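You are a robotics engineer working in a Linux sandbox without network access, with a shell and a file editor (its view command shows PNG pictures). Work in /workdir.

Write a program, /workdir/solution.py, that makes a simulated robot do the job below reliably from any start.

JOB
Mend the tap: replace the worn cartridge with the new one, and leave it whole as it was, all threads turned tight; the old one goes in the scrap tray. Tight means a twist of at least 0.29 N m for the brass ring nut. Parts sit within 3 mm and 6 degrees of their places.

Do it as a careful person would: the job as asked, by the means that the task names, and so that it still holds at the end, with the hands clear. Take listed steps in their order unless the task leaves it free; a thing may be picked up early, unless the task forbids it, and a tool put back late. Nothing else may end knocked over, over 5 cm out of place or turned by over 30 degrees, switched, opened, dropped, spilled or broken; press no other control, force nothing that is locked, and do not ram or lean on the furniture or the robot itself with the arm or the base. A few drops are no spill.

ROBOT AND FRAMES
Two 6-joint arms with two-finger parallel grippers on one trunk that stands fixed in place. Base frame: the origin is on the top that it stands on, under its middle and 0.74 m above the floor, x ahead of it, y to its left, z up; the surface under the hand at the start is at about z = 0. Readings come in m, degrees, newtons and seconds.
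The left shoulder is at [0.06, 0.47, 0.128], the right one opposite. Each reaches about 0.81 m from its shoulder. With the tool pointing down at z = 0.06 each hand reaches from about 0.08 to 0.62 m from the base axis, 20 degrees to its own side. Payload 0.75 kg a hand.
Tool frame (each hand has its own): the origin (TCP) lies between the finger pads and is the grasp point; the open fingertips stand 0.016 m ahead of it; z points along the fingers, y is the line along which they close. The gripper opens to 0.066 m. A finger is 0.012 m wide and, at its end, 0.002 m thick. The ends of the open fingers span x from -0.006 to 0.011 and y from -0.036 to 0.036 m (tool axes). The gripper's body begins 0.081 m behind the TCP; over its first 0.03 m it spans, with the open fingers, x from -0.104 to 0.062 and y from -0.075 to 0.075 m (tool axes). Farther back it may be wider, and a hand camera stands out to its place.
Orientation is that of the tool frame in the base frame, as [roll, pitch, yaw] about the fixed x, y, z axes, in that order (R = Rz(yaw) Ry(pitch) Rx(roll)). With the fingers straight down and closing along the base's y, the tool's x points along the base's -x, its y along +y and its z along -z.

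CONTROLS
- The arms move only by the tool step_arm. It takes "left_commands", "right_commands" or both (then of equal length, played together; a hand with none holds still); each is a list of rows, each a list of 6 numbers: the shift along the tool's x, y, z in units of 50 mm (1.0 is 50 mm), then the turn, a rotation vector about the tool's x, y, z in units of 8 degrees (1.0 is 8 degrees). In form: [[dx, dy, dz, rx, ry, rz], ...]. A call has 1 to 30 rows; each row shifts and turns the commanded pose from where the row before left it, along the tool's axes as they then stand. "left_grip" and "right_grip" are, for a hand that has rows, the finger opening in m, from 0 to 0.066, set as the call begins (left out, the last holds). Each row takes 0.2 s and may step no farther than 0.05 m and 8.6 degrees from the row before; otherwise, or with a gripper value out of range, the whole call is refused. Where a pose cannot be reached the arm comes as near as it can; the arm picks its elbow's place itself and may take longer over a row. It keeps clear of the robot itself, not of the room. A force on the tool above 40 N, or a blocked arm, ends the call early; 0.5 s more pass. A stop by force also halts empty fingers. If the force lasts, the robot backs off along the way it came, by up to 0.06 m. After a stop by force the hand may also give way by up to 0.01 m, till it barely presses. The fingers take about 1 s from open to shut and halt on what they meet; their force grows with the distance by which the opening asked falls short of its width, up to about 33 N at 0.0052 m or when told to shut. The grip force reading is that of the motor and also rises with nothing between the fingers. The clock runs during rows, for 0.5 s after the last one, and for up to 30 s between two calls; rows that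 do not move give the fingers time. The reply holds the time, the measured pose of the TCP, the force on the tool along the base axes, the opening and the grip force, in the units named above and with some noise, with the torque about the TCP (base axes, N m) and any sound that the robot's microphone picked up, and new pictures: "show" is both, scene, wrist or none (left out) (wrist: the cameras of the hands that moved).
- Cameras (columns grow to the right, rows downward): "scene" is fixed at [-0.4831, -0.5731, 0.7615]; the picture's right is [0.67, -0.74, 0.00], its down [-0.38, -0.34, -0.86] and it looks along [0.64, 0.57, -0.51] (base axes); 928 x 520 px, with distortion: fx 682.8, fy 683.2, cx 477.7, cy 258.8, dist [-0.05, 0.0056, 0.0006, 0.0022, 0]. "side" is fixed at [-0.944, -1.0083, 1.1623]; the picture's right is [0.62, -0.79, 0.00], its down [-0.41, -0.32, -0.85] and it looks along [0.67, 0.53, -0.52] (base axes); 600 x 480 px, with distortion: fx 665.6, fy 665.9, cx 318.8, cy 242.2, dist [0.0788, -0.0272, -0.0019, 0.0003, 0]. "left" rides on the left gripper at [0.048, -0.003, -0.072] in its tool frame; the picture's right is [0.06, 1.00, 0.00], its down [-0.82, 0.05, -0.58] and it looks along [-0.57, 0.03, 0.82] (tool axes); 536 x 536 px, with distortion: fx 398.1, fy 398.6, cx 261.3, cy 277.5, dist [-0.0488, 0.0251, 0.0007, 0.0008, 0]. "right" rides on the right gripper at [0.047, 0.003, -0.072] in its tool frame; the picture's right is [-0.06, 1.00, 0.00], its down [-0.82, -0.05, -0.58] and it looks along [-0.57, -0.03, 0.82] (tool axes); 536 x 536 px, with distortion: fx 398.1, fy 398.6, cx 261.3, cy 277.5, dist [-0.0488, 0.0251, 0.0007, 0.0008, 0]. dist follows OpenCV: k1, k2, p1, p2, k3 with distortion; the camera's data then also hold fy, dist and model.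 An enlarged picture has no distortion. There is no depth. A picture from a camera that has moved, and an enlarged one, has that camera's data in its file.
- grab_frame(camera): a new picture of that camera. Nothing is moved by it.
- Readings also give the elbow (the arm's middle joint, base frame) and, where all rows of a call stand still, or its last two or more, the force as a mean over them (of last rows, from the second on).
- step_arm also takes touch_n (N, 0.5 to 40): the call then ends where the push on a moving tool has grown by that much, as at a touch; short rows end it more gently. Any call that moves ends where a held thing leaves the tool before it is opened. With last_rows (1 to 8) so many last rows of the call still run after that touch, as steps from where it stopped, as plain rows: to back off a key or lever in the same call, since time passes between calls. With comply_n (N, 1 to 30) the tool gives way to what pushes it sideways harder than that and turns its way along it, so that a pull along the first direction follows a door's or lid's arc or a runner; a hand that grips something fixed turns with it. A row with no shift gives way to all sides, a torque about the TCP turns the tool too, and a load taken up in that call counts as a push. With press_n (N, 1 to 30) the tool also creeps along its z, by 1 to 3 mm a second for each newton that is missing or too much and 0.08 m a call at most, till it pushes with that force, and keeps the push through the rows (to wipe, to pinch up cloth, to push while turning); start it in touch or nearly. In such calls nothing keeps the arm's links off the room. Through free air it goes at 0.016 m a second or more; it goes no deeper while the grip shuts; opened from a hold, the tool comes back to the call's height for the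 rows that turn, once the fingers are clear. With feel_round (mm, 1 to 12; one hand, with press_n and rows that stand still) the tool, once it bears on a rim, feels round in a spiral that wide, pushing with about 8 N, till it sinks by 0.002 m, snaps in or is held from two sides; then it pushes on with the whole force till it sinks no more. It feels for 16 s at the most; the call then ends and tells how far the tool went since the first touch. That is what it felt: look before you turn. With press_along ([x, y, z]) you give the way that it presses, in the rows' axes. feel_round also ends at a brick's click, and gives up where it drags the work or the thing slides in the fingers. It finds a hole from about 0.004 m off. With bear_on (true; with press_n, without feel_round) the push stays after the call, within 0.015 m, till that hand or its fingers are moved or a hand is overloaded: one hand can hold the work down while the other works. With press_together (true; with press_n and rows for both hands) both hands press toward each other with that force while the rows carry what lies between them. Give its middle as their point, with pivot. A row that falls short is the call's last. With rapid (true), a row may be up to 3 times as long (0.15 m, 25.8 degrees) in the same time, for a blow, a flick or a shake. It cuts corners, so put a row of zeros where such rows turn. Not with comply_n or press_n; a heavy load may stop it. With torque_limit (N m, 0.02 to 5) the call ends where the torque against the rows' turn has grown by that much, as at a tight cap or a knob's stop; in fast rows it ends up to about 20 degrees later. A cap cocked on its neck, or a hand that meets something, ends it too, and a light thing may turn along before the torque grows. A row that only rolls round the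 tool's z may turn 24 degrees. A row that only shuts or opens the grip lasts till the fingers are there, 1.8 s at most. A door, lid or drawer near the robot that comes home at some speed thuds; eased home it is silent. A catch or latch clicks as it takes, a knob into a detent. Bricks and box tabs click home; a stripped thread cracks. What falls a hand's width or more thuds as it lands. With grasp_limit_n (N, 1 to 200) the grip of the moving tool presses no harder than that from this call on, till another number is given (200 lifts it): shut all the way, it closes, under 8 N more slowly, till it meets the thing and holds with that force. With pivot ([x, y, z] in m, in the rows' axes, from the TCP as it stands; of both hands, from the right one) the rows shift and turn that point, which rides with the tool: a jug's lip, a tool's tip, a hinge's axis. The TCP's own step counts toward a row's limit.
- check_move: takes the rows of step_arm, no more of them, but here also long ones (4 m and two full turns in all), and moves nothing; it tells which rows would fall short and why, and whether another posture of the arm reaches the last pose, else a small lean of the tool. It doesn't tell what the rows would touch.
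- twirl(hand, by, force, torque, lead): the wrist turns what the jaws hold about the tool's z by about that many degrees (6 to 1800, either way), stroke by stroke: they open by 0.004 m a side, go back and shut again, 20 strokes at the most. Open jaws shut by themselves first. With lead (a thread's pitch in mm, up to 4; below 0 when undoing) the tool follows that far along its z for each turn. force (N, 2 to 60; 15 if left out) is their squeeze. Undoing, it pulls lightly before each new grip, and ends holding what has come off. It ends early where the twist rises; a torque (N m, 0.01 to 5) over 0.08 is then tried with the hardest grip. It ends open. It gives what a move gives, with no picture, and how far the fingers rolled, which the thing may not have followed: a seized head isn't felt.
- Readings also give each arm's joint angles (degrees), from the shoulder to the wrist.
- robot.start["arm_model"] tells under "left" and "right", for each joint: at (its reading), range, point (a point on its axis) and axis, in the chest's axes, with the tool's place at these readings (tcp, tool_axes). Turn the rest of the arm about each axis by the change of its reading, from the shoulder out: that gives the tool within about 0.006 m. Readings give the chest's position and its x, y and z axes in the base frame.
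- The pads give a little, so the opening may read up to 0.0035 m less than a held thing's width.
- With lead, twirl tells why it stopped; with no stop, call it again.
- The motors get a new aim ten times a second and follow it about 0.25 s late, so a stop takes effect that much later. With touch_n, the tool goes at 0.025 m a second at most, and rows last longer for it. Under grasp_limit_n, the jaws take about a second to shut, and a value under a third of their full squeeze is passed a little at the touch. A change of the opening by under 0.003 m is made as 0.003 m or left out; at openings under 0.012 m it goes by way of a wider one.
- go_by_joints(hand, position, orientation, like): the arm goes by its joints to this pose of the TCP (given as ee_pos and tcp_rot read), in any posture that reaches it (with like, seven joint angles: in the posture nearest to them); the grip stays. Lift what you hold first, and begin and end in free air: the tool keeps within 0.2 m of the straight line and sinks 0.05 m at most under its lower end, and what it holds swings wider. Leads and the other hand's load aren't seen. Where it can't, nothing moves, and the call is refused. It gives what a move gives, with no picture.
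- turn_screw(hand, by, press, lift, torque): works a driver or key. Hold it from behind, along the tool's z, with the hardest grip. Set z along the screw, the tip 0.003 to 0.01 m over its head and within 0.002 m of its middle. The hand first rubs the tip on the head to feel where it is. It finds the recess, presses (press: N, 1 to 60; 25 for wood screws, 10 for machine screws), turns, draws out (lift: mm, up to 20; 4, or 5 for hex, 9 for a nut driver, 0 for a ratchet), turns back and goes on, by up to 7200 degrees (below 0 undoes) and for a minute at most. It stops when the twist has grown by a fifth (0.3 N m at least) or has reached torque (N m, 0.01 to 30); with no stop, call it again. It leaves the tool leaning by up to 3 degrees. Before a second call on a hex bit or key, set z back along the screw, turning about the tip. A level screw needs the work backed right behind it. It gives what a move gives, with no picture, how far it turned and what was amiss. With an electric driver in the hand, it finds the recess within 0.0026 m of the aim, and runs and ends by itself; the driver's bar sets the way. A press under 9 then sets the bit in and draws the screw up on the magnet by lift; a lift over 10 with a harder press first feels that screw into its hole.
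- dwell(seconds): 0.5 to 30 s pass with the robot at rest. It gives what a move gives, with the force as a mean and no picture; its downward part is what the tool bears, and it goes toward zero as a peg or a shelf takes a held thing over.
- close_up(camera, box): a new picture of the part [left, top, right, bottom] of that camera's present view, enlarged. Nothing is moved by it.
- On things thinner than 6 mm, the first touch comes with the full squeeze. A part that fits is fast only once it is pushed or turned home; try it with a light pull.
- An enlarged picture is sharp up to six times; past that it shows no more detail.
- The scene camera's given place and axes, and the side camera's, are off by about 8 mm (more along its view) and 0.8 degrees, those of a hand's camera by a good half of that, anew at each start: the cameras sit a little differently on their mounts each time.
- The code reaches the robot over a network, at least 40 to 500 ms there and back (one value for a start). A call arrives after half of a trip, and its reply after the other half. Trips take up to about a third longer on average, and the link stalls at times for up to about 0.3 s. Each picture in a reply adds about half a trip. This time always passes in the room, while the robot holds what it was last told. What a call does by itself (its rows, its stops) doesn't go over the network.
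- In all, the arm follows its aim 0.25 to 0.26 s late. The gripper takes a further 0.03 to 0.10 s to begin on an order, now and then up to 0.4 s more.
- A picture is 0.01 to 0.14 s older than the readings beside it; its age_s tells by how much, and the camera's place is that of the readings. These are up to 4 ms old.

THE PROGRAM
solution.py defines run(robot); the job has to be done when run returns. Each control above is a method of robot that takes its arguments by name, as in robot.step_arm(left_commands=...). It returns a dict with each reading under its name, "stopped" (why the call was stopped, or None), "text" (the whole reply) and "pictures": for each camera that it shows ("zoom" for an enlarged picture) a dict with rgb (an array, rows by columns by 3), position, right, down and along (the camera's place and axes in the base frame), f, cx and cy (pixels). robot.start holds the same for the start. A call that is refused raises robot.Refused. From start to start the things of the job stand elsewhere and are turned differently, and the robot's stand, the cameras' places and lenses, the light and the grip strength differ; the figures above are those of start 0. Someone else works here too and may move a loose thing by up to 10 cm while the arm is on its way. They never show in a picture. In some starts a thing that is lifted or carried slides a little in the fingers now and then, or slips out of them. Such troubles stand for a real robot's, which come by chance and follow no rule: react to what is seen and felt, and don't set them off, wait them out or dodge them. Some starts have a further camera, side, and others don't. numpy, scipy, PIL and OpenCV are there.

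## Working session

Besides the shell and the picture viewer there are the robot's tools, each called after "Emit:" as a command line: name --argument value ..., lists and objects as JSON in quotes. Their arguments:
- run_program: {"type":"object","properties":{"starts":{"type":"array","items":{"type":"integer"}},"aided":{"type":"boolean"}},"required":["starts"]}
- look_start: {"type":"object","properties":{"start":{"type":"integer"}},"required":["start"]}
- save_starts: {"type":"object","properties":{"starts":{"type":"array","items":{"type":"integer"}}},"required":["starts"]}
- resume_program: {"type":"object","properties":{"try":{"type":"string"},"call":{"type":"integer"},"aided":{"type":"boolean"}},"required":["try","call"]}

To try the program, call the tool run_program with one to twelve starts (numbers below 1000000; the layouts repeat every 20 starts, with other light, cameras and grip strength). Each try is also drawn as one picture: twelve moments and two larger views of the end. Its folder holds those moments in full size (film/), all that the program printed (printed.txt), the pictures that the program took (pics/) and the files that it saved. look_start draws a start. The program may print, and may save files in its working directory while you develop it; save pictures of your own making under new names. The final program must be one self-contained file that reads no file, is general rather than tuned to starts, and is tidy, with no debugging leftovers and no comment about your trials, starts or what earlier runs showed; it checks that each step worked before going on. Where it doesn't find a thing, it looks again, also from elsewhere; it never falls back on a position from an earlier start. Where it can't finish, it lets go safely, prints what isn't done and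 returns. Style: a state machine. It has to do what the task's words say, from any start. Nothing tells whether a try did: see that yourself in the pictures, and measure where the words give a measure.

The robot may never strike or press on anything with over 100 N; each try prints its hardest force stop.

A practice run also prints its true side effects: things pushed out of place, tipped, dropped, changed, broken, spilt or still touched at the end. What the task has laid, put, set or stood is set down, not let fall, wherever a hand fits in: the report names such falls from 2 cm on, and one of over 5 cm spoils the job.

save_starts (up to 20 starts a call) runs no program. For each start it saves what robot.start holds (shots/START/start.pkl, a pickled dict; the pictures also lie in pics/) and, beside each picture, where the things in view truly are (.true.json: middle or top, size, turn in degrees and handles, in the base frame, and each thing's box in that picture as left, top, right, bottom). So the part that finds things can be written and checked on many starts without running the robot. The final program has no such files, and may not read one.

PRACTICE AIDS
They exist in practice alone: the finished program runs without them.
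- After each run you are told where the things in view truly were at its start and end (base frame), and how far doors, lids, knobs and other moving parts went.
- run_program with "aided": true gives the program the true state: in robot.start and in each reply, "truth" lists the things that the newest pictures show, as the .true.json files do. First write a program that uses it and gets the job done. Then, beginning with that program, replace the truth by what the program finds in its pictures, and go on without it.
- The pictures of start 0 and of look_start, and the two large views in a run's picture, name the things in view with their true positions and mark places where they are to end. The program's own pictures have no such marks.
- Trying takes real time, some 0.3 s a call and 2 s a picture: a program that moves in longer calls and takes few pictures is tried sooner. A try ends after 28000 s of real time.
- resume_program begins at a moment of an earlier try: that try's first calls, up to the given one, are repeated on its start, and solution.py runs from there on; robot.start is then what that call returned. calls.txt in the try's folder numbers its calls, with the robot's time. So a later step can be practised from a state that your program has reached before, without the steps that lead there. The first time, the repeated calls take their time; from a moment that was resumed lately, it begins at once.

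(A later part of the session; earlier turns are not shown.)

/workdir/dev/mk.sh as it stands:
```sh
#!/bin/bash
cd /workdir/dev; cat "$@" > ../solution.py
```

Emit:
run_program --starts '[57,18,60,61,62,63,64]' --aided true

```text
start 57: the program ran to its end; ended at 1493 s after 868 calls; force stops 0; side effects: none; picture: runs/034_start57/film.png
truly, at the start (base frame, m): new cartridge middle [0.21, 0.066, 0.038], turned 82.0 degrees; chrome dome middle [0.32, 0.1, 0.12], turned -90.0 degrees; tap lever middle [0.283, 0.1, 0.157], turned -90.0 degrees; red index button middle [0.32, 0.1, 0.168], turned -90.0 degrees; scrap tray top [0.183, -0.075, 0.004], turned -118.0 degrees; scrap tray middle [0.183, -0.075, 0.015], turned -118.0 degrees; tap leaflet middle [0.546, 0.356, 0.133], turned -89.0 degrees
truly, at the end (base frame, m): new cartridge middle [0.32, 0.1, 0.12], turned 131.0 degrees; chrome dome middle [0.32, 0.1, 0.12], turned -91.0 degrees; tap lever middle [0.283, 0.1, 0.157], turned -90.0 degrees; red index button middle [0.32, 0.1, 0.168], turned -89.0 degrees; worn cartridge middle [0.184, -0.077, 0.042], turned 134.0 degrees; scrap tray top [0.183, -0.075, 0.004], turned -118.0 degrees; tap leaflet middle [0.546, 0.356, 0.133], turned -89.0 degrees
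The tap is mended and the worn cartridge is in the scrap tray.

start 18: the program ran to its end; ended at 1404 s after 735 calls; force stops 0; side effects: none; picture: runs/034_start18/film.png
truly, at the start (base frame, m): new cartridge middle [0.133, -0.033, 0.038], turned 149.0 degrees; chrome dome middle [0.22, 0.05, 0.12], turned -90.0 degrees; tap lever middle [0.183, 0.05, 0.157], turned -90.0 degrees; red index button middle [0.22, 0.05, 0.168], turned -90.0 degrees; scrap tray top [0.183, -0.265, 0.004], turned -82.0 degrees; scrap tray middle [0.183, -0.265, 0.015], turned -82.0 degrees; tap leaflet middle [0.526, 0.266, 0.133], turned -102.0 degrees
truly, at the end (base frame, m): new cartridge middle [0.22, 0.05, 0.12], turned 170.0 degrees; chrome dome middle [0.22, 0.05, 0.12], turned -89.0 degrees; tap lever middle [0.183, 0.05, 0.157], turned -90.0 degrees; red index button middle [0.22, 0.05, 0.168], turned -90.0 degrees; worn cartridge middle [0.182, -0.265, 0.042], turned 48.0 degrees; scrap tray top [0.183, -0.265, 0.004], turned -82.0 degrees; tap leaflet middle [0.526, 0.266, 0.133], turned -102.0 degrees; scrap tray middle [0.183, -0.265, 0.015], turned -82.0 degrees
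The tap is mended and the worn cartridge is in the scrap tray.

start 60: the program ran to its end; ended at 1260 s after 762 calls; force stops 0; side effects: none; picture: runs/034_start60/film.png
truly, at the start (base frame, m): new cartridge middle [0.138, 0.089, 0.038], turned 42.0 degrees; chrome dome middle [0.27, 0.15, 0.12], turned -90.0 degrees; tap lever middle [0.233, 0.15, 0.157], turned -90.0 degrees; red index button middle [0.27, 0.15, 0.168], turned -90.0 degrees; scrap tray top [0.293, -0.181, 0.004], turned -101.0 degrees; tap leaflet middle [0.479, 0.342, 0.133], turned -95.0 degrees; scrap tray middle [0.293, -0.181, 0.015], turned -101.0 degrees
truly, at the end (base frame, m): new cartridge middle [0.27, 0.15, 0.12], turned 82.0 degrees; chrome dome middle [0.27, 0.15, 0.12], turned -92.0 degrees; tap lever middle [0.233, 0.15, 0.157], turned -90.0 degrees; red index button middle [0.27, 0.15, 0.168], turned -91.0 degrees; worn cartridge middle [0.291, -0.183, 0.042], turned -136.0 degrees; scrap tray top [0.293, -0.181, 0.004], turned -101.0 degrees; tap leaflet middle [0.479, 0.342, 0.133], turned -95.0 degrees; scrap tray middle [0.293, -0.181, 0.015], turned -101.0 degrees
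The tap is mended and the worn cartridge is in the scrap tray.

start 61: the program ran to its end; ended at 1291 s after 825 calls; force stops 0; side effects: none; picture: runs/034_start61/film.png
truly, at the start (base frame, m): new cartridge middle [0.26, -0.007, 0.038], turned -89.0 degrees; chrome dome middle [0.32, 0.1, 0.12], turned -90.0 degrees; tap lever middle [0.283, 0.1, 0.157], turned -90.0 degrees; red index button middle [0.32, 0.1, 0.168], turned -90.0 degrees; scrap tray top [0.173, -0.117, 0.004], turned -77.0 degrees; scrap tray middle [0.173, -0.117, 0.015], turned -77.0 degrees; tap leaflet middle [0.563, 0.433, 0.133], turned -105.0 degrees
truly, at the end (base frame, m): new cartridge middle [0.32, 0.1, 0.12], turned -74.0 degrees; chrome dome middle [0.32, 0.1, 0.12], turned -55.0 degrees; tap lever middle [0.283, 0.1, 0.157], turned -90.0 degrees; red index button middle [0.32, 0.1, 0.168], turned -91.0 degrees; worn cartridge middle [0.172, -0.12, 0.042], turned -119.0 degrees; scrap tray top [0.173, -0.117, 0.004], turned -77.0 degrees; tap leaflet middle [0.563, 0.433, 0.133], turned -105.0 degrees
The tap is mended and the worn cartridge is in the scrap tray.

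start 62: the program ran to its end; ended at 1855 s after 1133 calls; force stops 0; side effects: none; picture: runs/034_start62/film.png
truly, at the start (base frame, m): new cartridge middle [0.397, -0.054, 0.038], turned -160.0 degrees; chrome dome middle [0.27, 0.05, 0.12], turned -90.0 degrees; tap lever middle [0.233, 0.05, 0.157], turned -90.0 degrees; red index button middle [0.27, 0.05, 0.168], turned -90.0 degrees; scrap tray top [0.163, -0.151, 0.004], turned -65.0 degrees; scrap tray middle [0.163, -0.151, 0.015], turned -65.0 degrees; tap leaflet middle [0.449, 0.35, 0.133], turned -98.0 degrees
truly, at the end (base frame, m): chrome dome middle [0.27, 0.05, 0.12], turned -3.0 degrees; tap lever middle [0.233, 0.05, 0.157], turned -91.0 degrees; red index button middle [0.27, 0.05, 0.168], turned 152.0 degrees; worn cartridge middle [0.163, -0.154, 0.042], turned -136.0 degrees; scrap tray top [0.163, -0.151, 0.004], turned -65.0 degrees; tap leaflet middle [0.449, 0.35, 0.133], turned -98.0 degrees
put_on: the left arm was stopped: stopped in row 6 (left hand): the held thing left the tool; the commanded pose is now the measured one
inspect: the lever does not show on its seat
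The tap is mended and the worn cartridge is in the scrap tray.

start 63: the program ran to its end; ended at 1611 s after 828 calls; force stops 0; side effects: none; picture: runs/034_start63/film.png
truly, at the start (base frame, m): new cartridge middle [0.271, -0.081, 0.038], turned 117.0 degrees; chrome dome middle [0.27, 0.05, 0.12], turned -90.0 degrees; tap lever middle [0.233, 0.05, 0.157], turned -90.0 degrees; red index button middle [0.27, 0.05, 0.168], turned -90.0 degrees; scrap tray top [0.141, -0.13, 0.004], turned -79.0 degrees; scrap tray middle [0.141, -0.13, 0.015], turned -79.0 degrees; tap leaflet middle [0.502, 0.395, 0.133], turned -89.0 degrees
truly, at the end (base frame, m): new cartridge middle [0.27, 0.05, 0.12], turned 42.0 degrees; chrome dome middle [0.27, 0.05, 0.12], turned -91.0 degrees; tap lever middle [0.233, 0.049, 0.157], turned -88.0 degrees; red index button middle [0.27, 0.05, 0.168], turned -90.0 degrees; worn cartridge middle [0.142, -0.132, 0.042], turned 28.0 degrees; scrap tray top [0.141, -0.13, 0.004], turned -79.0 degrees; tap leaflet middle [0.502, 0.395, 0.133], turned -89.0 degrees
put_on: the left arm was stopped: stopped in row 5 (left hand): the held thing left the tool; the commanded pose is now the measured one
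The tap is mended and the worn cartridge is in the scrap tray.

start 64: the program ran to its end; ended at 1506 s after 856 calls; force stops 0; side effects: none; picture: runs/034_start64/film.png
truly, at the start (base frame, m): new cartridge middle [0.425, -0.004, 0.038], turned 91.0 degrees; chrome dome middle [0.32, 0.1, 0.12], turned -90.0 degrees; tap lever middle [0.283, 0.1, 0.157], turned -90.0 degrees; red index button middle [0.32, 0.1, 0.168], turned -90.0 degrees; scrap tray top [0.211, -0.121, 0.004], turned -111.0 degrees; scrap tray middle [0.211, -0.121, 0.015], turned -111.0 degrees; tap leaflet middle [0.494, 0.382, 0.133], turned -81.0 degrees
truly, at the end (base frame, m): new cartridge middle [0.32, 0.1, 0.12], turned -107.0 degrees; chrome dome middle [0.32, 0.1, 0.12], turned -91.0 degrees; tap lever middle [0.283, 0.1, 0.157], turned -90.0 degrees; red index button middle [0.32, 0.1, 0.168], turned -92.0 degrees; worn cartridge middle [0.207, -0.124, 0.042], turned -116.0 degrees; scrap tray top [0.211, -0.121, 0.004], turned -111.0 degrees; tap leaflet middle [0.494, 0.382, 0.133], turned -81.0 degrees
pick_up: the left hand does not get to its place
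The tap is mended and the worn cartridge is in the scrap tray.
```

```bash
cd /workdir; python3 dev/verdict.py 34; sed -n '/== take_off button/,/== take_off dome/p;/== pick_up lever/,$p' runs/034_start57/log.txt | grep -v " step " | cut -c1-175
```

```text
034_start18 z 4 82 103 123 100 140 160 | twist 0.54-0.01(6) | inspect 0.72 0.55 0.81 0.71 0.74 | put n1 r1 w1 d1 l1 | Fmax 32 home 2
034_start57 z 4 82 103 123 100 140 160 | twist 0.52-0.02(8) | inspect 0.66 0.65 0.88 0.72 0.46 | put n1 r1 w1 d1! l1 b1 | Fmax 30 home 2
034_start60 z 4 82 103 123 100 140 160 | twist 0.59-0.04(5) | inspect 0.80 0.64 0.90 0.80 0.57 | put n1 r1 w1 d1 l2! b1 | Fmax 33 home 2
034_start61 z 4 82 103 123 100 140 160 | twist 0.52-0.00(4) | inspect 0.79 0.56 0.85 0.70 0.69 | put n1 r1 w1 d1! l2! b1 | Fmax 32 home 3
034_start62 z 4 82 103 123 100 140 160 | twist 0.54-0.01(7) | inspect 0.77 0.69 0.87 0.73 0.83 0.57 | put n0 n1 r1 w1 d1 l1! l1! b1 | Fmax 28 home 3
034_start63 z 4 82 103 123 100 140 160 | twist 0.52-0.00(5) | inspect 0.69 0.64 0.85 0.69 0.48 | put n1 r1 w1 d1 l0! l1 b1 | Fmax 32 home 1
034_start64 z 4 82 103 123 100 140 160 | twist 0.56-0.01(9) | inspect 0.75 0.64 0.83 0.68 0.52 | put n1 r1 w1 d1 l1 b1 | Fmax 31 home 1
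== take_off button t167 cpu20
    travel left [ -0.4  -1.6 208.8] tilt[-0.3  0.2] hd-60 t172
    settle [  0.5  -0.3 205.1] tilt[0.  0.4] hd-60 miss [ 0.5 -0.3 -0.4]
    settle [ -0.5  -0.  185.7] tilt[0.  0.1] hd-60 miss [-0.5 -0.   0.2]
    grip 0 -> 20.7 30.1
    ! t183 None ['heard: pop']
    push to 193.9 (25,) left 0.6 [ -0.6   1.9 193.3] tilt[-0.3  0.5] hd-60 F -3.4 held [ -0.5   1.8 167.4] tilt[ 0.3 -0.5] hd120
    part#34 0.71 d [ 0.5 -0.   0.4] [ 0.   0.  -0.4] at [  0.5  -0.  140.4] tilt[0. 0.] hd-0 tilt 0 [([0.32, 0.1, 0.218], 0.209, -90.0, 3)]
    part#34 0.19 d [-1.1  3.2 -2.3] [0.  0.  0.3] at [ -1.2   3.2 187.6] tilt[0. 0.] hd0 tilt 0 [([0.32, 0.1, 0.218], 0.209, -90.0, 3)]
    held#35 1.00  d [-0.7  0.   0.1] [-0.  -0.1 -0. ] tilt 0 [([0.32, 0.1, 0.218], 0.209, -90.0, 3)]
== lay_down button t189 cpu21
  PLACE left [260. 209.  26.] lean 0 (x+0.00 y-0.00) tilt 0 cpu21
    travel left [-60.7 110.6  50.8] tilt[-0.1 -0.4] hd91 t199
    held#36 1.00  d [-0.8  0.   0.4] [-0.   0.  -0.1] tilt 0 [([0.258, 0.21, 0.033], 0.024, 61.0, 2)]
    settle [-63.3 112.   42.8] tilt[ 0.3 -0.2] hd90 miss [ 0.2 -0.5 -0.5]
    push to 6.3 (4,) left 19.9 [-62.7 112.6  26.2] tilt[ 0.2 -0.3] hd90 F 15.6 held [-62.7 113.6  -0.1] tilt[-0.2  0.3] hd-89
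    grip 42 -> 42.5 0.0
    part#37 0.98 d [-0.2 -0.3  1.1] [ 0.  -0.  -0.6] at [-62.9 113.2   0.9] tilt[ 0. -0.] hd-90 tilt 0 [([0.256, 0.212, 0.008], 0.0, 60.0, 0)]
== take_off lever t214 cpu21
    travel left [ -0.2   0.1 206.8] tilt[0.1 0. ] hd180 t225
    settle [ -0.   -0.3 183.2] tilt[ 0.  -0.1] hd-180 miss [-0.  -0.3  0.2]
    settle [  0.1   0.3 162.5] tilt[0.1 0.2] hd-180 miss [ 0.1  0.3 -0.5]
    grip 0 -> 47.6 30.0
    ! t236 None ['heard: pop']
    push to 170.7 (25,) left -0.3 [ -0.5   0.6 171.1] tilt[-0.2  0.2] hd-180 F -3.2 held [ -0.2   0.7 148.4] tilt[ 0.2 -0.2] hd0
    held#38 0.85  d [-0.   0.1  0.9] [-0.   0.1  0. ] tilt 0 [([0.282, 0.1, 0.186], 0.168, -90.0, 0)]
== lay_down lever t242 cpu22
  PLACE left [152.5 247.4  23.6] lean 0 (x-0.00 y-0.00) tilt 0 cpu22
    travel left [-170.8  152.4   44.7] tilt[0.2 0.1] hd-44 t251
    held#39 0.90  d [0.1 0.  0.9] [0.1 0.2 0.1] tilt 0 [([0.173, 0.226, 0.038], 0.021, 45.0, 0)]
    settle [-170.3  151.    39.9] tilt[0.1 0.1] hd-44 miss [ 1.   0.9 -0.6]
    push to 3.6 (4,) left 19.1 [-171.9  150.5   22.7] tilt[0.3 0.1] hd-45 F 20.3 held [-172.1  150.9   -0.9] tilt[-0.1 -0.2] hd135
    grip 66 -> 65.9 0.0
    part#40 0.76 d [-0.6  0.2  1.1] [-0.  -0.  -0.1] at [-172.8  151.1    0.2] tilt[-0. -0.] hd135 tilt 0 [([0.172, 0.224, 0.017], 0.0, 45.0, 0)]
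== take_off dome t269 cpu22
== pick_up lever t1365 cpu35
  WAY left grip 0 lean 0 (x+0.00 y-0.00) from tilt 0 cpu35
    travel left [-174.5  148.    83.2] tilt[-0.   0.1] hd-45 t1369
    part#79 0.76 d [-0.5 -0.2  2. ] [-0.  -0.  -0.3] at [-172.7  150.8    1.1] tilt[-0. -0.] hd135 tilt 0 [([0.172, 0.224, 0.017], 0.0, 45.0, 0)]
    settle [-172.7  150.7   65.2] tilt[-0.  -0.1] hd-45 miss [-0.1 -0.1  1.3]
    part#80 0.79 d [ 0.1  0.3 -1. ] [0.  0.  0.1] at [-172.6  151.1    0.2] tilt[-0. -0.] hd135 tilt 0 [([0.172, 0.224, 0.017], 0.0, 45.0, 0)]
    settle [-172.8  151.3   61.6] tilt[-0.1  0.1] hd-45 miss [-0.1  0.2 -1.3]
    settle [-172.6  151.6   43.3] tilt[-0.1  0.1] hd-45 miss [-0.   0.5  0.2]
    settle [-172.7  151.    23.4] tilt[ 0.1 -0.2] hd-45 miss [-0.1 -0.1  0.3]
    grip 0 -> 47.6 29.5
    held#81 0.86  d [-0.1  0.1  0.4] [-0.1  0.8 -0.3] tilt 1 [([0.172, 0.224, 0.048], 0.031, 45.0, 0)]
== put_on lever t1386 cpu35
    travel left [  1.4   1.8 196.4] tilt[-0.4 -0.3] hd180 t1395
    held#82 0.82  d [-0.4  0.   0.5] [-0.   0.5 -0.3] tilt 0 [([0.284, 0.102, 0.191], 0.174, -90.0, 1)]
    settle [  0.6  -0.5 188. ] tilt[-0.4  0. ] hd180 miss [-0.1 -0.5  0.3]
    push to 158.8 (7,) left 5.1 [  0.9   0.3 163.9] tilt[-0.3 -0.5] hd180 F 10.5 held [  0.4   0.1 140.1] tilt[-0.2  0.5] hd0
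    ! t1424 None ['heard: snap']
    push to 158.8 (18, 'snap', 0.002) left 3.5 [  1.    0.1 162.3] tilt[-0.5 -0.2] hd180 F 17.3 held [  0.4   0.  138.5] tilt[0.  0.2] hd-0
    grip 66 -> 65.9 0.0
== inspect lever t1432 cpu36
    part#83 0.72 d [ 0.3 -0.1 -0.7] [ 0.   0.  -0.3] at [  0.3  -0.1 139.3] tilt[0. 0.] hd-0 tilt 0 [([0.283, 0.1, 0.157], 0.14, -90.0, 0)]
== pick_up button t1432 cpu36
  WAY left grip 0 lean 0 (x+0.00 y-0.00) from tilt 0 cpu36
    travel left [-60.7 109.7  71.5] tilt[ 0.1 -0. ] hd91 t1443
    part#84 0.98 d [ 0.1 -0.6  1.9] [ 0.  -0.  -0.4] at [-62.6 112.8   1.8] tilt[ 0. -0.] hd-90 tilt 0 [([0.256, 0.212, 0.008], 0.0, 60.0, 0)]
    settle [-62.9 111.9  52.5] tilt[-0.  -0.3] hd90 miss [-0.3 -1.   0.3]
    part#85 0.97 d [-0.1 -0.  -0.2] [ 0.  -0.  -0.4] at [-62.7 112.8   1.5] tilt[ 0. -0.] hd-90 tilt 0 [([0.256, 0.212, 0.008], 0.0, 60.0, 0)]
    settle [-61.7 113.3  52.3] tilt[0.4 0.1] hd90 miss [1.  0.5 0.2]
    settle [-63.3 113.5  47.1] tilt[-0.   0.1] hd90 miss [-0.6  0.6  0. ]
    settle [-62.7 113.1  27. ] tilt[-0.1 -0.1] hd90 miss [0.  0.2 0. ]
    grip 0 -> 20.7 29.9
    held#86 1.00  d [-1.   0.   1.5] [-0.   0.2 -0.1] tilt 0 [([0.255, 0.213, 0.037], 0.029, 60.0, 0)]
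== put_on button t1456 cpu36
    travel left [  1.9   3.3 207.8] tilt[-0.1  0. ] hd-60 t1465
    held#87 0.98  d [-0.8  0.   1.2] [-0.  -0.3 -0. ] tilt 0 [([0.321, 0.103, 0.19], 0.182, -90.0, 0)]
    settle [  0.1   0.4 201.5] tilt[-0.2  0.2] hd-60 miss [0.2 0.1 0.9]
    push to 181.5 (7,) left 8.7 [  0.7  -0.2 190.2] tilt[ 0.1 -0. ] hd-60 F 10.9 held [  1.   -0.6 163.7] tilt[-0.2  0.3] hd120
    ! t1480 None ['heard: snap']
    push to 181.5 (18, 'snap', 0.002) left 4.9 [  0.7   0.1 186.4] tilt[-0.3  0.4] hd-60 F 5.1 held [  0.8  -0.1 159.9] tilt[ 0.2 -0.1] hd120
    grip 42 -> 42.5 0.1
== inspect button t1487 cpu37
    part#88 0.46 d [ 1.1 -1.8  2.4] [0.  0.  0.2] at [  1.2  -1.8 162.4] tilt[0. 0.] hd0 tilt 0 [([0.32, 0.1, 0.168], 0.16, -89.0, 0)]
== finish  t1487 cpu37
    travel left [-29.5 370.3 331.3] tilt[0.4 0. ] hd0 t1493
TROUBLE The tap is mended and the worn cartridge is in the scrap tray. t1493
```

```bash
cd /workdir; echo "#### 18"; sed -n '/== take_off button/,/== take_off dome/p;/== put_on lever/,$p' runs/034_start18/log.txt | grep -v " step \|settle\|travel" | cut -c1-165; echo "#### 62"; sed -n '/== pick_up lever/,/== pick_up button/p' runs/034_start62/log.txt | grep -v " step \|settle\|travel" | cut -c1-165; echo "#### 64"; grep -B9 -A4 "TROUBLE pick" runs/034_start64/log.txt | cut -c1-175
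```

```text
#### 18
== take_off button t184 cpu21
    grip 0 -> 20.5 33.0
    ! t196 None ['heard: pop']
    push to 194.5 (25,) left -0.1 [  0.2   0.4 194.6] tilt[-0.2 -0.3] hd-75 F -3.9 held [  0.1   0.5 168.2] tilt[0.2 0.3] hd105
    part#34 0.31 d [ 2.6 -0.  -1.1] [ 0.   0.  -0.3] at [  2.6  -0.  138.9] tilt[0. 0.] hd-0 tilt 0 [([0.22, 0.052, 0.22], 0.212, -90.0, 1)]
    part#34 0.55 d [ 0.6  1.8 -1.3] [ 0.   0.  -0.8] at [  0.6   1.8 191.7] tilt[0. 0.] hd-1 tilt 0 [([0.22, 0.052, 0.22], 0.212, -90.0, 1)]
    held#35 0.84  d [-0.2  0.2  1.5] [-0.   0.1  0.6] tilt 0 [([0.184, 0.052, 0.209], 0.191, -90.0, 1)]
== lay_down lever t205 cpu21
  PLACE left [201.3 202.6  47. ] lean 0 (x-0.00 y-0.00) tilt 0 cpu21
    held#36 0.84  d [-0.5  0.3  1.7] [-0.2 -0.4 -0.4] tilt 1 [([0.166, 0.188, 0.04], 0.022, -58.0, 1)]
    push to 27.2 (4,) left 20.4 [-20.  155.7  47.7] tilt[-0.4 -0. ] hd-45 F 13.8 held [-19.7 155.5   0.4] tilt[-0.1  0.2] hd30
    grip 42 -> 42.2 0.0
    part#37 0.82 d [-0.3  0.7  0.5] [ 0.  -0.   0.3] at [-20.1 156.3   1.1] tilt[-0.  0.] hd31 tilt 0 [([0.166, 0.189, 0.017], 0.0, -60.0, 0)]
== take_off dome t232 cpu22
== put_on lever t1338 cpu32
    held#79 0.68  d [-0.9  0.1  1.5] [0.  0.1 0.5] tilt 1 [([0.191, 0.053, 0.194], 0.176, -90.0, 1)]
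    push to 159.3 (7,) left 4.6 [  0.5  -0.1 163.9] tilt[-0.2 -0.1] hd-180 F 11.5 held [ -0.5  -0.3 139.6] tilt[0.1 0.1] hd-0
    ! t1376 None ['heard: snap']
    push to 159.3 (18, 'snap', 0.002) left 3.2 [  0.8   0.2 162.5] tilt[ 0.  -0.2] hd-180 F 16.5 held [ -0.1  -0.  138.2] tilt[-0.1  0.2] hd-0
    grip 66 -> 65.9 0.2
== inspect lever t1385 cpu33
    part#80 0.71 d [ 0.1 -0.4 -1. ] [ 0.   0.  -0.2] at [  0.1  -0.4 139. ] tilt[0. 0.] hd-0 tilt 0 [([0.183, 0.05, 0.157], 0.14, -90.0, 0)]
== press_home button t1385 cpu33
    push to 187.0 (27, 'snap', 0.002) left 15.2 [  0.4  -3.  202.2] tilt[ 0.  -0.2] hd-75 F 2.5 
== inspect button t1397 cpu33
    part#81 0.74 d [ 0.4 -0.3  0.4] [ 0.  0. -0.] at [  0.4  -0.3 160.4] tilt[0. 0.] hd-0 tilt 0 [([0.22, 0.05, 0.168], 0.16, -90.0, 0)]
== finish  t1397 cpu33
TROUBLE The tap is mended and the worn cartridge is in the scrap tray. t1404
#### 62
== pick_up lever t1274 cpu47
  WAY left grip 0 lean 0 (x-0.00 y-0.00) from tilt 0 cpu47
    part#114 0.78 d [-1.5  0.7  1.2] [-0.  -0.  -0.3] at [-59.4 224.2   1.5] tilt[-0. -0.] hd119 tilt 0 [([0.227, 0.243, 0.017], 0.0, 29.0, 0)]
    part#115 0.81 d [ 0.5  0.1 -0.3] [-0.  -0.  -0.1] at [-58.8 224.3   1.2] tilt[-0. -0.] hd119 tilt 0 [([0.227, 0.243, 0.017], 0.0, 29.0, 0)]
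    grip 0 -> 47.5 28.6
    held#116 0.84  d [-1.2  0.1  0.7] [-0.  -0.   0.1] tilt 0 [([0.226, 0.243, 0.047], 0.03, 29.0, 0)]
== put_on lever t1293 cpu48
    held#117 0.83  d [-0.6  0.1  1.2] [-0.   2.5  0.4] tilt 3 [([0.25, 0.056, 0.19], 0.169, -90.0, 3)]
    push to 159.3 (7,) left 5.0 [  2.1   0.1 164.4] tilt[-2.2 -0.4] hd-179 F 10.7 held [  0.3  -0.2 140. ] tilt[-0.2  0.4] hd0
    push to 159.3 (18, 'snap', 0.002) left 4.6 [  2.    0.2 164. ] tilt[-2.3 -0.3] hd-180 F 21.4 held [  0.1  -0.  139.6] tilt[-0.1  0.3] hd0
    grip 66 -> 66.0 0.0
== press_home lever t1336 cpu48
    ! t1365 None ['heard: snap']
    push to 178.0 (27, 'snap', 0.002) left 3.3 [  1.2  -2.6 181.3] tilt[ 0.1 -0. ] hd-60 F 22.0 
== inspect lever t1369 cpu48
    part#118 0.73 d [ 0.8 -0.3 -0.2] [0.  0.  4.4] at [  0.8  -0.3 139.8] tilt[0. 0.] hd4 tilt 0 [([0.233, 0.05, 0.157], 0.14, -90.0, 0)]
TROUBLE inspect: the lever does not show on its seat t1369
== recover lever t1369 cpu48
    grip 50 -> 49.9 0.1
== find lever t1374 cpu48
    strays#119 [array([199.5, -30.9]), array([345.1, -44.1]), array([ 189.9, -663.3])]
  MADE OUT [120, 121, 122] 180 0.22 [244.6  -5.7   7. ] tilt 0 cpu 7 [([0.233, 0.05, 0.157], 0)]
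  MADE OUT [123, 124, 125] 180 0.28 [317.8   6.9  16.2] tilt 90 cpu 7 [([0.233, 0.05, 0.157], 0)]
    strays#133 [array([290.2, 265.2]), array([-118.2,  345.1]), array([-215.8,  567.4]), array([-216.2,  693.6])]
    strays#132 [array([260.4, 272.9]), array([262.2, 743.4])]
    strays#131 []
    strays#130 [array([ 416.5, -742.2]), array([ 680.6, -747.5])]
    strays#129 [array([261.6, -91.1]), array([ -70.4, -677.4]), array([ 315.4, -685.2])]
    strays#128 [array([ 288.9, -109.4])]
    strays#127 []
    strays#126 []
    strays#134 [array([ 724.2, -191.3])]
    strays#135 [array([  313.3, -1027.8]), array([  227.2, -1186.2]), array([  279.7, -1180.6]), array([  255.1, -1238.5]), array([  280.5, -1383.1])]
    FORGET [ 2.7 -5.   3.4 -1.   1.2  2.2] [142.9 -30.5 116.1   0.4  93.1 -10.7]
    strays#136 [array([-708. ,  102.4])]
    strays#137 []
    strays#138 []
  MADE OUT [139, 140, 141] 810 0.64 [243.   46.9 155. ] tilt 6 cpu 10 [([0.233, 0.05, 0.157], 0)]
== pick_up lever t1501 cpu75
  WAY left grip 1 lean 6 (x+0.07 y-0.07) from tilt 6 cpu75
    part#142 0.80 d [0.3 1.1 3.7] [-0.  -0.  -3.3] at [ -0.3  -1.3 140. ] tilt[4.2 3.7] hd-4 tilt 6 [([0.233, 0.05, 0.157], 0.14, -90.0, 0)]
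    part#143 0.71 d [-0.6 -0.1  0.1] [ 0.  -0.  -0.1] at [ -0.9  -1.4 140.1] tilt[4.3 3.7] hd-4 tilt 6 [([0.233, 0.05, 0.157], 0.14, -90.0, 0)]
    grip 0 -> 47.7 29.0
    ! t1533 None ['heard: pop']
    push to 172.0 (25,) left 0.1 [  4.    0.7 171.9] tilt[-4.4 -3.5] hd-4 F -3.1 held [ -1.3  -0.4 150.1] tilt[4.4 3.5] hd-4
    held#144 0.50  d [-1.1 -0.4  0.2] [-0.1 -1.1 -0.5] tilt 5 [([0.233, 0.05, 0.19], 0.172, -89.0, 1)]
== lay_down lever t1540 cpu76
  PLACE left [220.4 222.1  22.3] lean 1 (x+0.02 y-0.00) tilt 0 cpu76
    held#145 0.61 SLID d [-2.5 -0.2  0.4] [-0.4 -4.3 -0.4] tilt 3 [([0.221, 0.265, 0.039], 0.018, -177.0, 4)]
== lay_down lever t1546 cpu76
  PLACE left [213.2 223.   22.3] lean 4 (x+0.07 y-0.01) tilt 0 cpu76
    held#146 0.64  d [-0.1  0.2  0. ] [-0.4 -0.2 -0.7] tilt 0 [([0.223, 0.266, 0.041], 0.023, 168.0, 2)]
    push to 2.4 (4,) left 18.7 [-53.5 175.1  21. ] tilt[0.3 4.2] hd-107 F 17.9 held [-53.1 177.7  -1.3] tilt[0.  0.3] hd-106
    grip 66 -> 66.0 0.1
    part#147 0.87 d [0.4 0.7 1.8] [-0. -0. -0.] at [-52.7 178.5   0.5] tilt[-0. -0.] hd-105 tilt 0 [([0.223, 0.265, 0.017], 0.0, 167.0, 0)]
== pick_up lever t1562 cpu77
  WAY left grip 0 lean 0 (x+0.00 y+0.00) from tilt 0 cpu77
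    part#148 0.82 d [0.4 0.9 2.4] [0. 0. 3.] at [-52.7 178.6   1.2] tilt[-0. -0.] hd-102 tilt 0 [([0.223, 0.265, 0.017], 0.0, 167.0, 0)]
    part#149 0.90 d [ 0.2  0.2 -0.2] [-0.  -0.  -0.1] at [-52.5 178.8   0.9] tilt[-0. -0.] hd-102 tilt 0 [([0.223, 0.265, 0.017], 0.0, 167.0, 0)]
    grip 0 -> 47.5 29.1
    held#150 0.89  d [-0.3  0.   1. ] [-0.   0.4  0.3] tilt 0 [([0.223, 0.266, 0.046], 0.029, 167.0, 0)]
== put_on lever t1578 cpu77
    held#151 0.86  d [-0.3  0.   1. ] [0.  0.3 0.4] tilt 1 [([0.233, 0.051, 0.193], 0.175, -90.0, 1)]
    push to 158.9 (7,) left 5.0 [  0.2   0.  163.9] tilt[-0.2 -0.4] hd-180 F 9.4 held [ -0.1  -0.2 140. ] tilt[-0.1  0.4] hd-0
    push to 158.9 (18, 'snap', 0.002) left 4.8 [  0.4  -0.1 163.6] tilt[-0.3 -0.2] hd-180 F 19.6 held [  0.   -0.2 139.8] tilt[-0.   0.2] hd-0
    grip 66 -> 66.0 0.1
== press_home lever t1629 cpu78
    ! t1659 None ['heard: snap']
    push to 178.0 (27, 'snap', 0.002) left 3.0 [  1.4  -3.1 181. ] tilt[ 0.1 -0.2] hd-60 F 20.4 
== inspect lever t1663 cpu78
    part#152 0.83 d [ 0.8 -0.2 -0.7] [0. 0. 0.] at [  0.8  -0.2 139.3] tilt[0. 0.] hd0 tilt 0 [([0.233, 0.05, 0.157], 0.14, -91.0, 0)]
== pick_up button t1663 cpu78
#### 64
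== pick_up new cartridge t671 cpu28
  WAY left grip 7 lean 12 (x+0.21 y+0.00) from tilt 0 cpu29
    travel right [  -8.7 -568.5  325.9] tilt[-0.9  1.2] hd0 t678
    travel left [111.9 -82.8 126.3] tilt[ -2.2 -11.7] hd75 t684
    part#60 0.80 d [-1.8 -1.2 -0.5] [-0.  -0.  -0.3] at [ 105.2 -103.    -1. ] tilt[0. 0.] hd-15 tilt 0 [([0.425, -0.004, 0.038], 0.0, 91.0, 0)]
    settle [109.6 -83.8  99. ] tilt[ -3.  -11.4] hd75 miss [-0.8 -0.3 -2.4]
    part#61 0.82 d [-0.1  0.4 -0.4] [ 0.  -0.  -0.9] at [ 105.2 -102.7   -1.4] tilt[0. 0.] hd-16 tilt 0 [([0.425, -0.004, 0.038], 0.0, 91.0, 0)]
    settle [110.4 -83.6 101.8] tilt[ -3.3 -11.3] hd74 miss [-0.2 -0.4  0.7]
    settle [108.  -93.5  51.3] tilt[ -3.4 -11.4] hd74 miss [0.3 0.1 1. ]
TROUBLE pick_up: the left hand does not get to its place t719
== recover new cartridge t719 cpu29
    grip 66 -> 65.6 0.0
== find new cartridge t724 cpu29
    travel left [ 39.3 -83.7 155.4] tilt[ 6.3 -7.7] hd2 t728
```

```bash
cd /workdir; ls src; wc -l src/*.py; cat src/mk.sh
```

```text
a_geo.py
b_cam.py
c_arm.py
d_shapes.py
e_survey.py
f_room.py
g_plan.py
h_scout.py
j_job.py
mk.sh
z_dev.py
   157 src/a_geo.py
   323 src/b_cam.py
   287 src/c_arm.py
   319 src/d_shapes.py
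    73 src/e_survey.py
   215 src/f_room.py
   196 src/g_plan.py
   203 src/h_scout.py
   551 src/j_job.py
   111 src/z_dev.py
  2435 total
#!/bin/bash
cd /workdir/src; cat [a-y]_*.py > ../solution.py; [ "$1" = final ] || cat z_dev.py >> ../solution.py; python3 -m py_compile ../solution.py; wc -l ../solution.py
```

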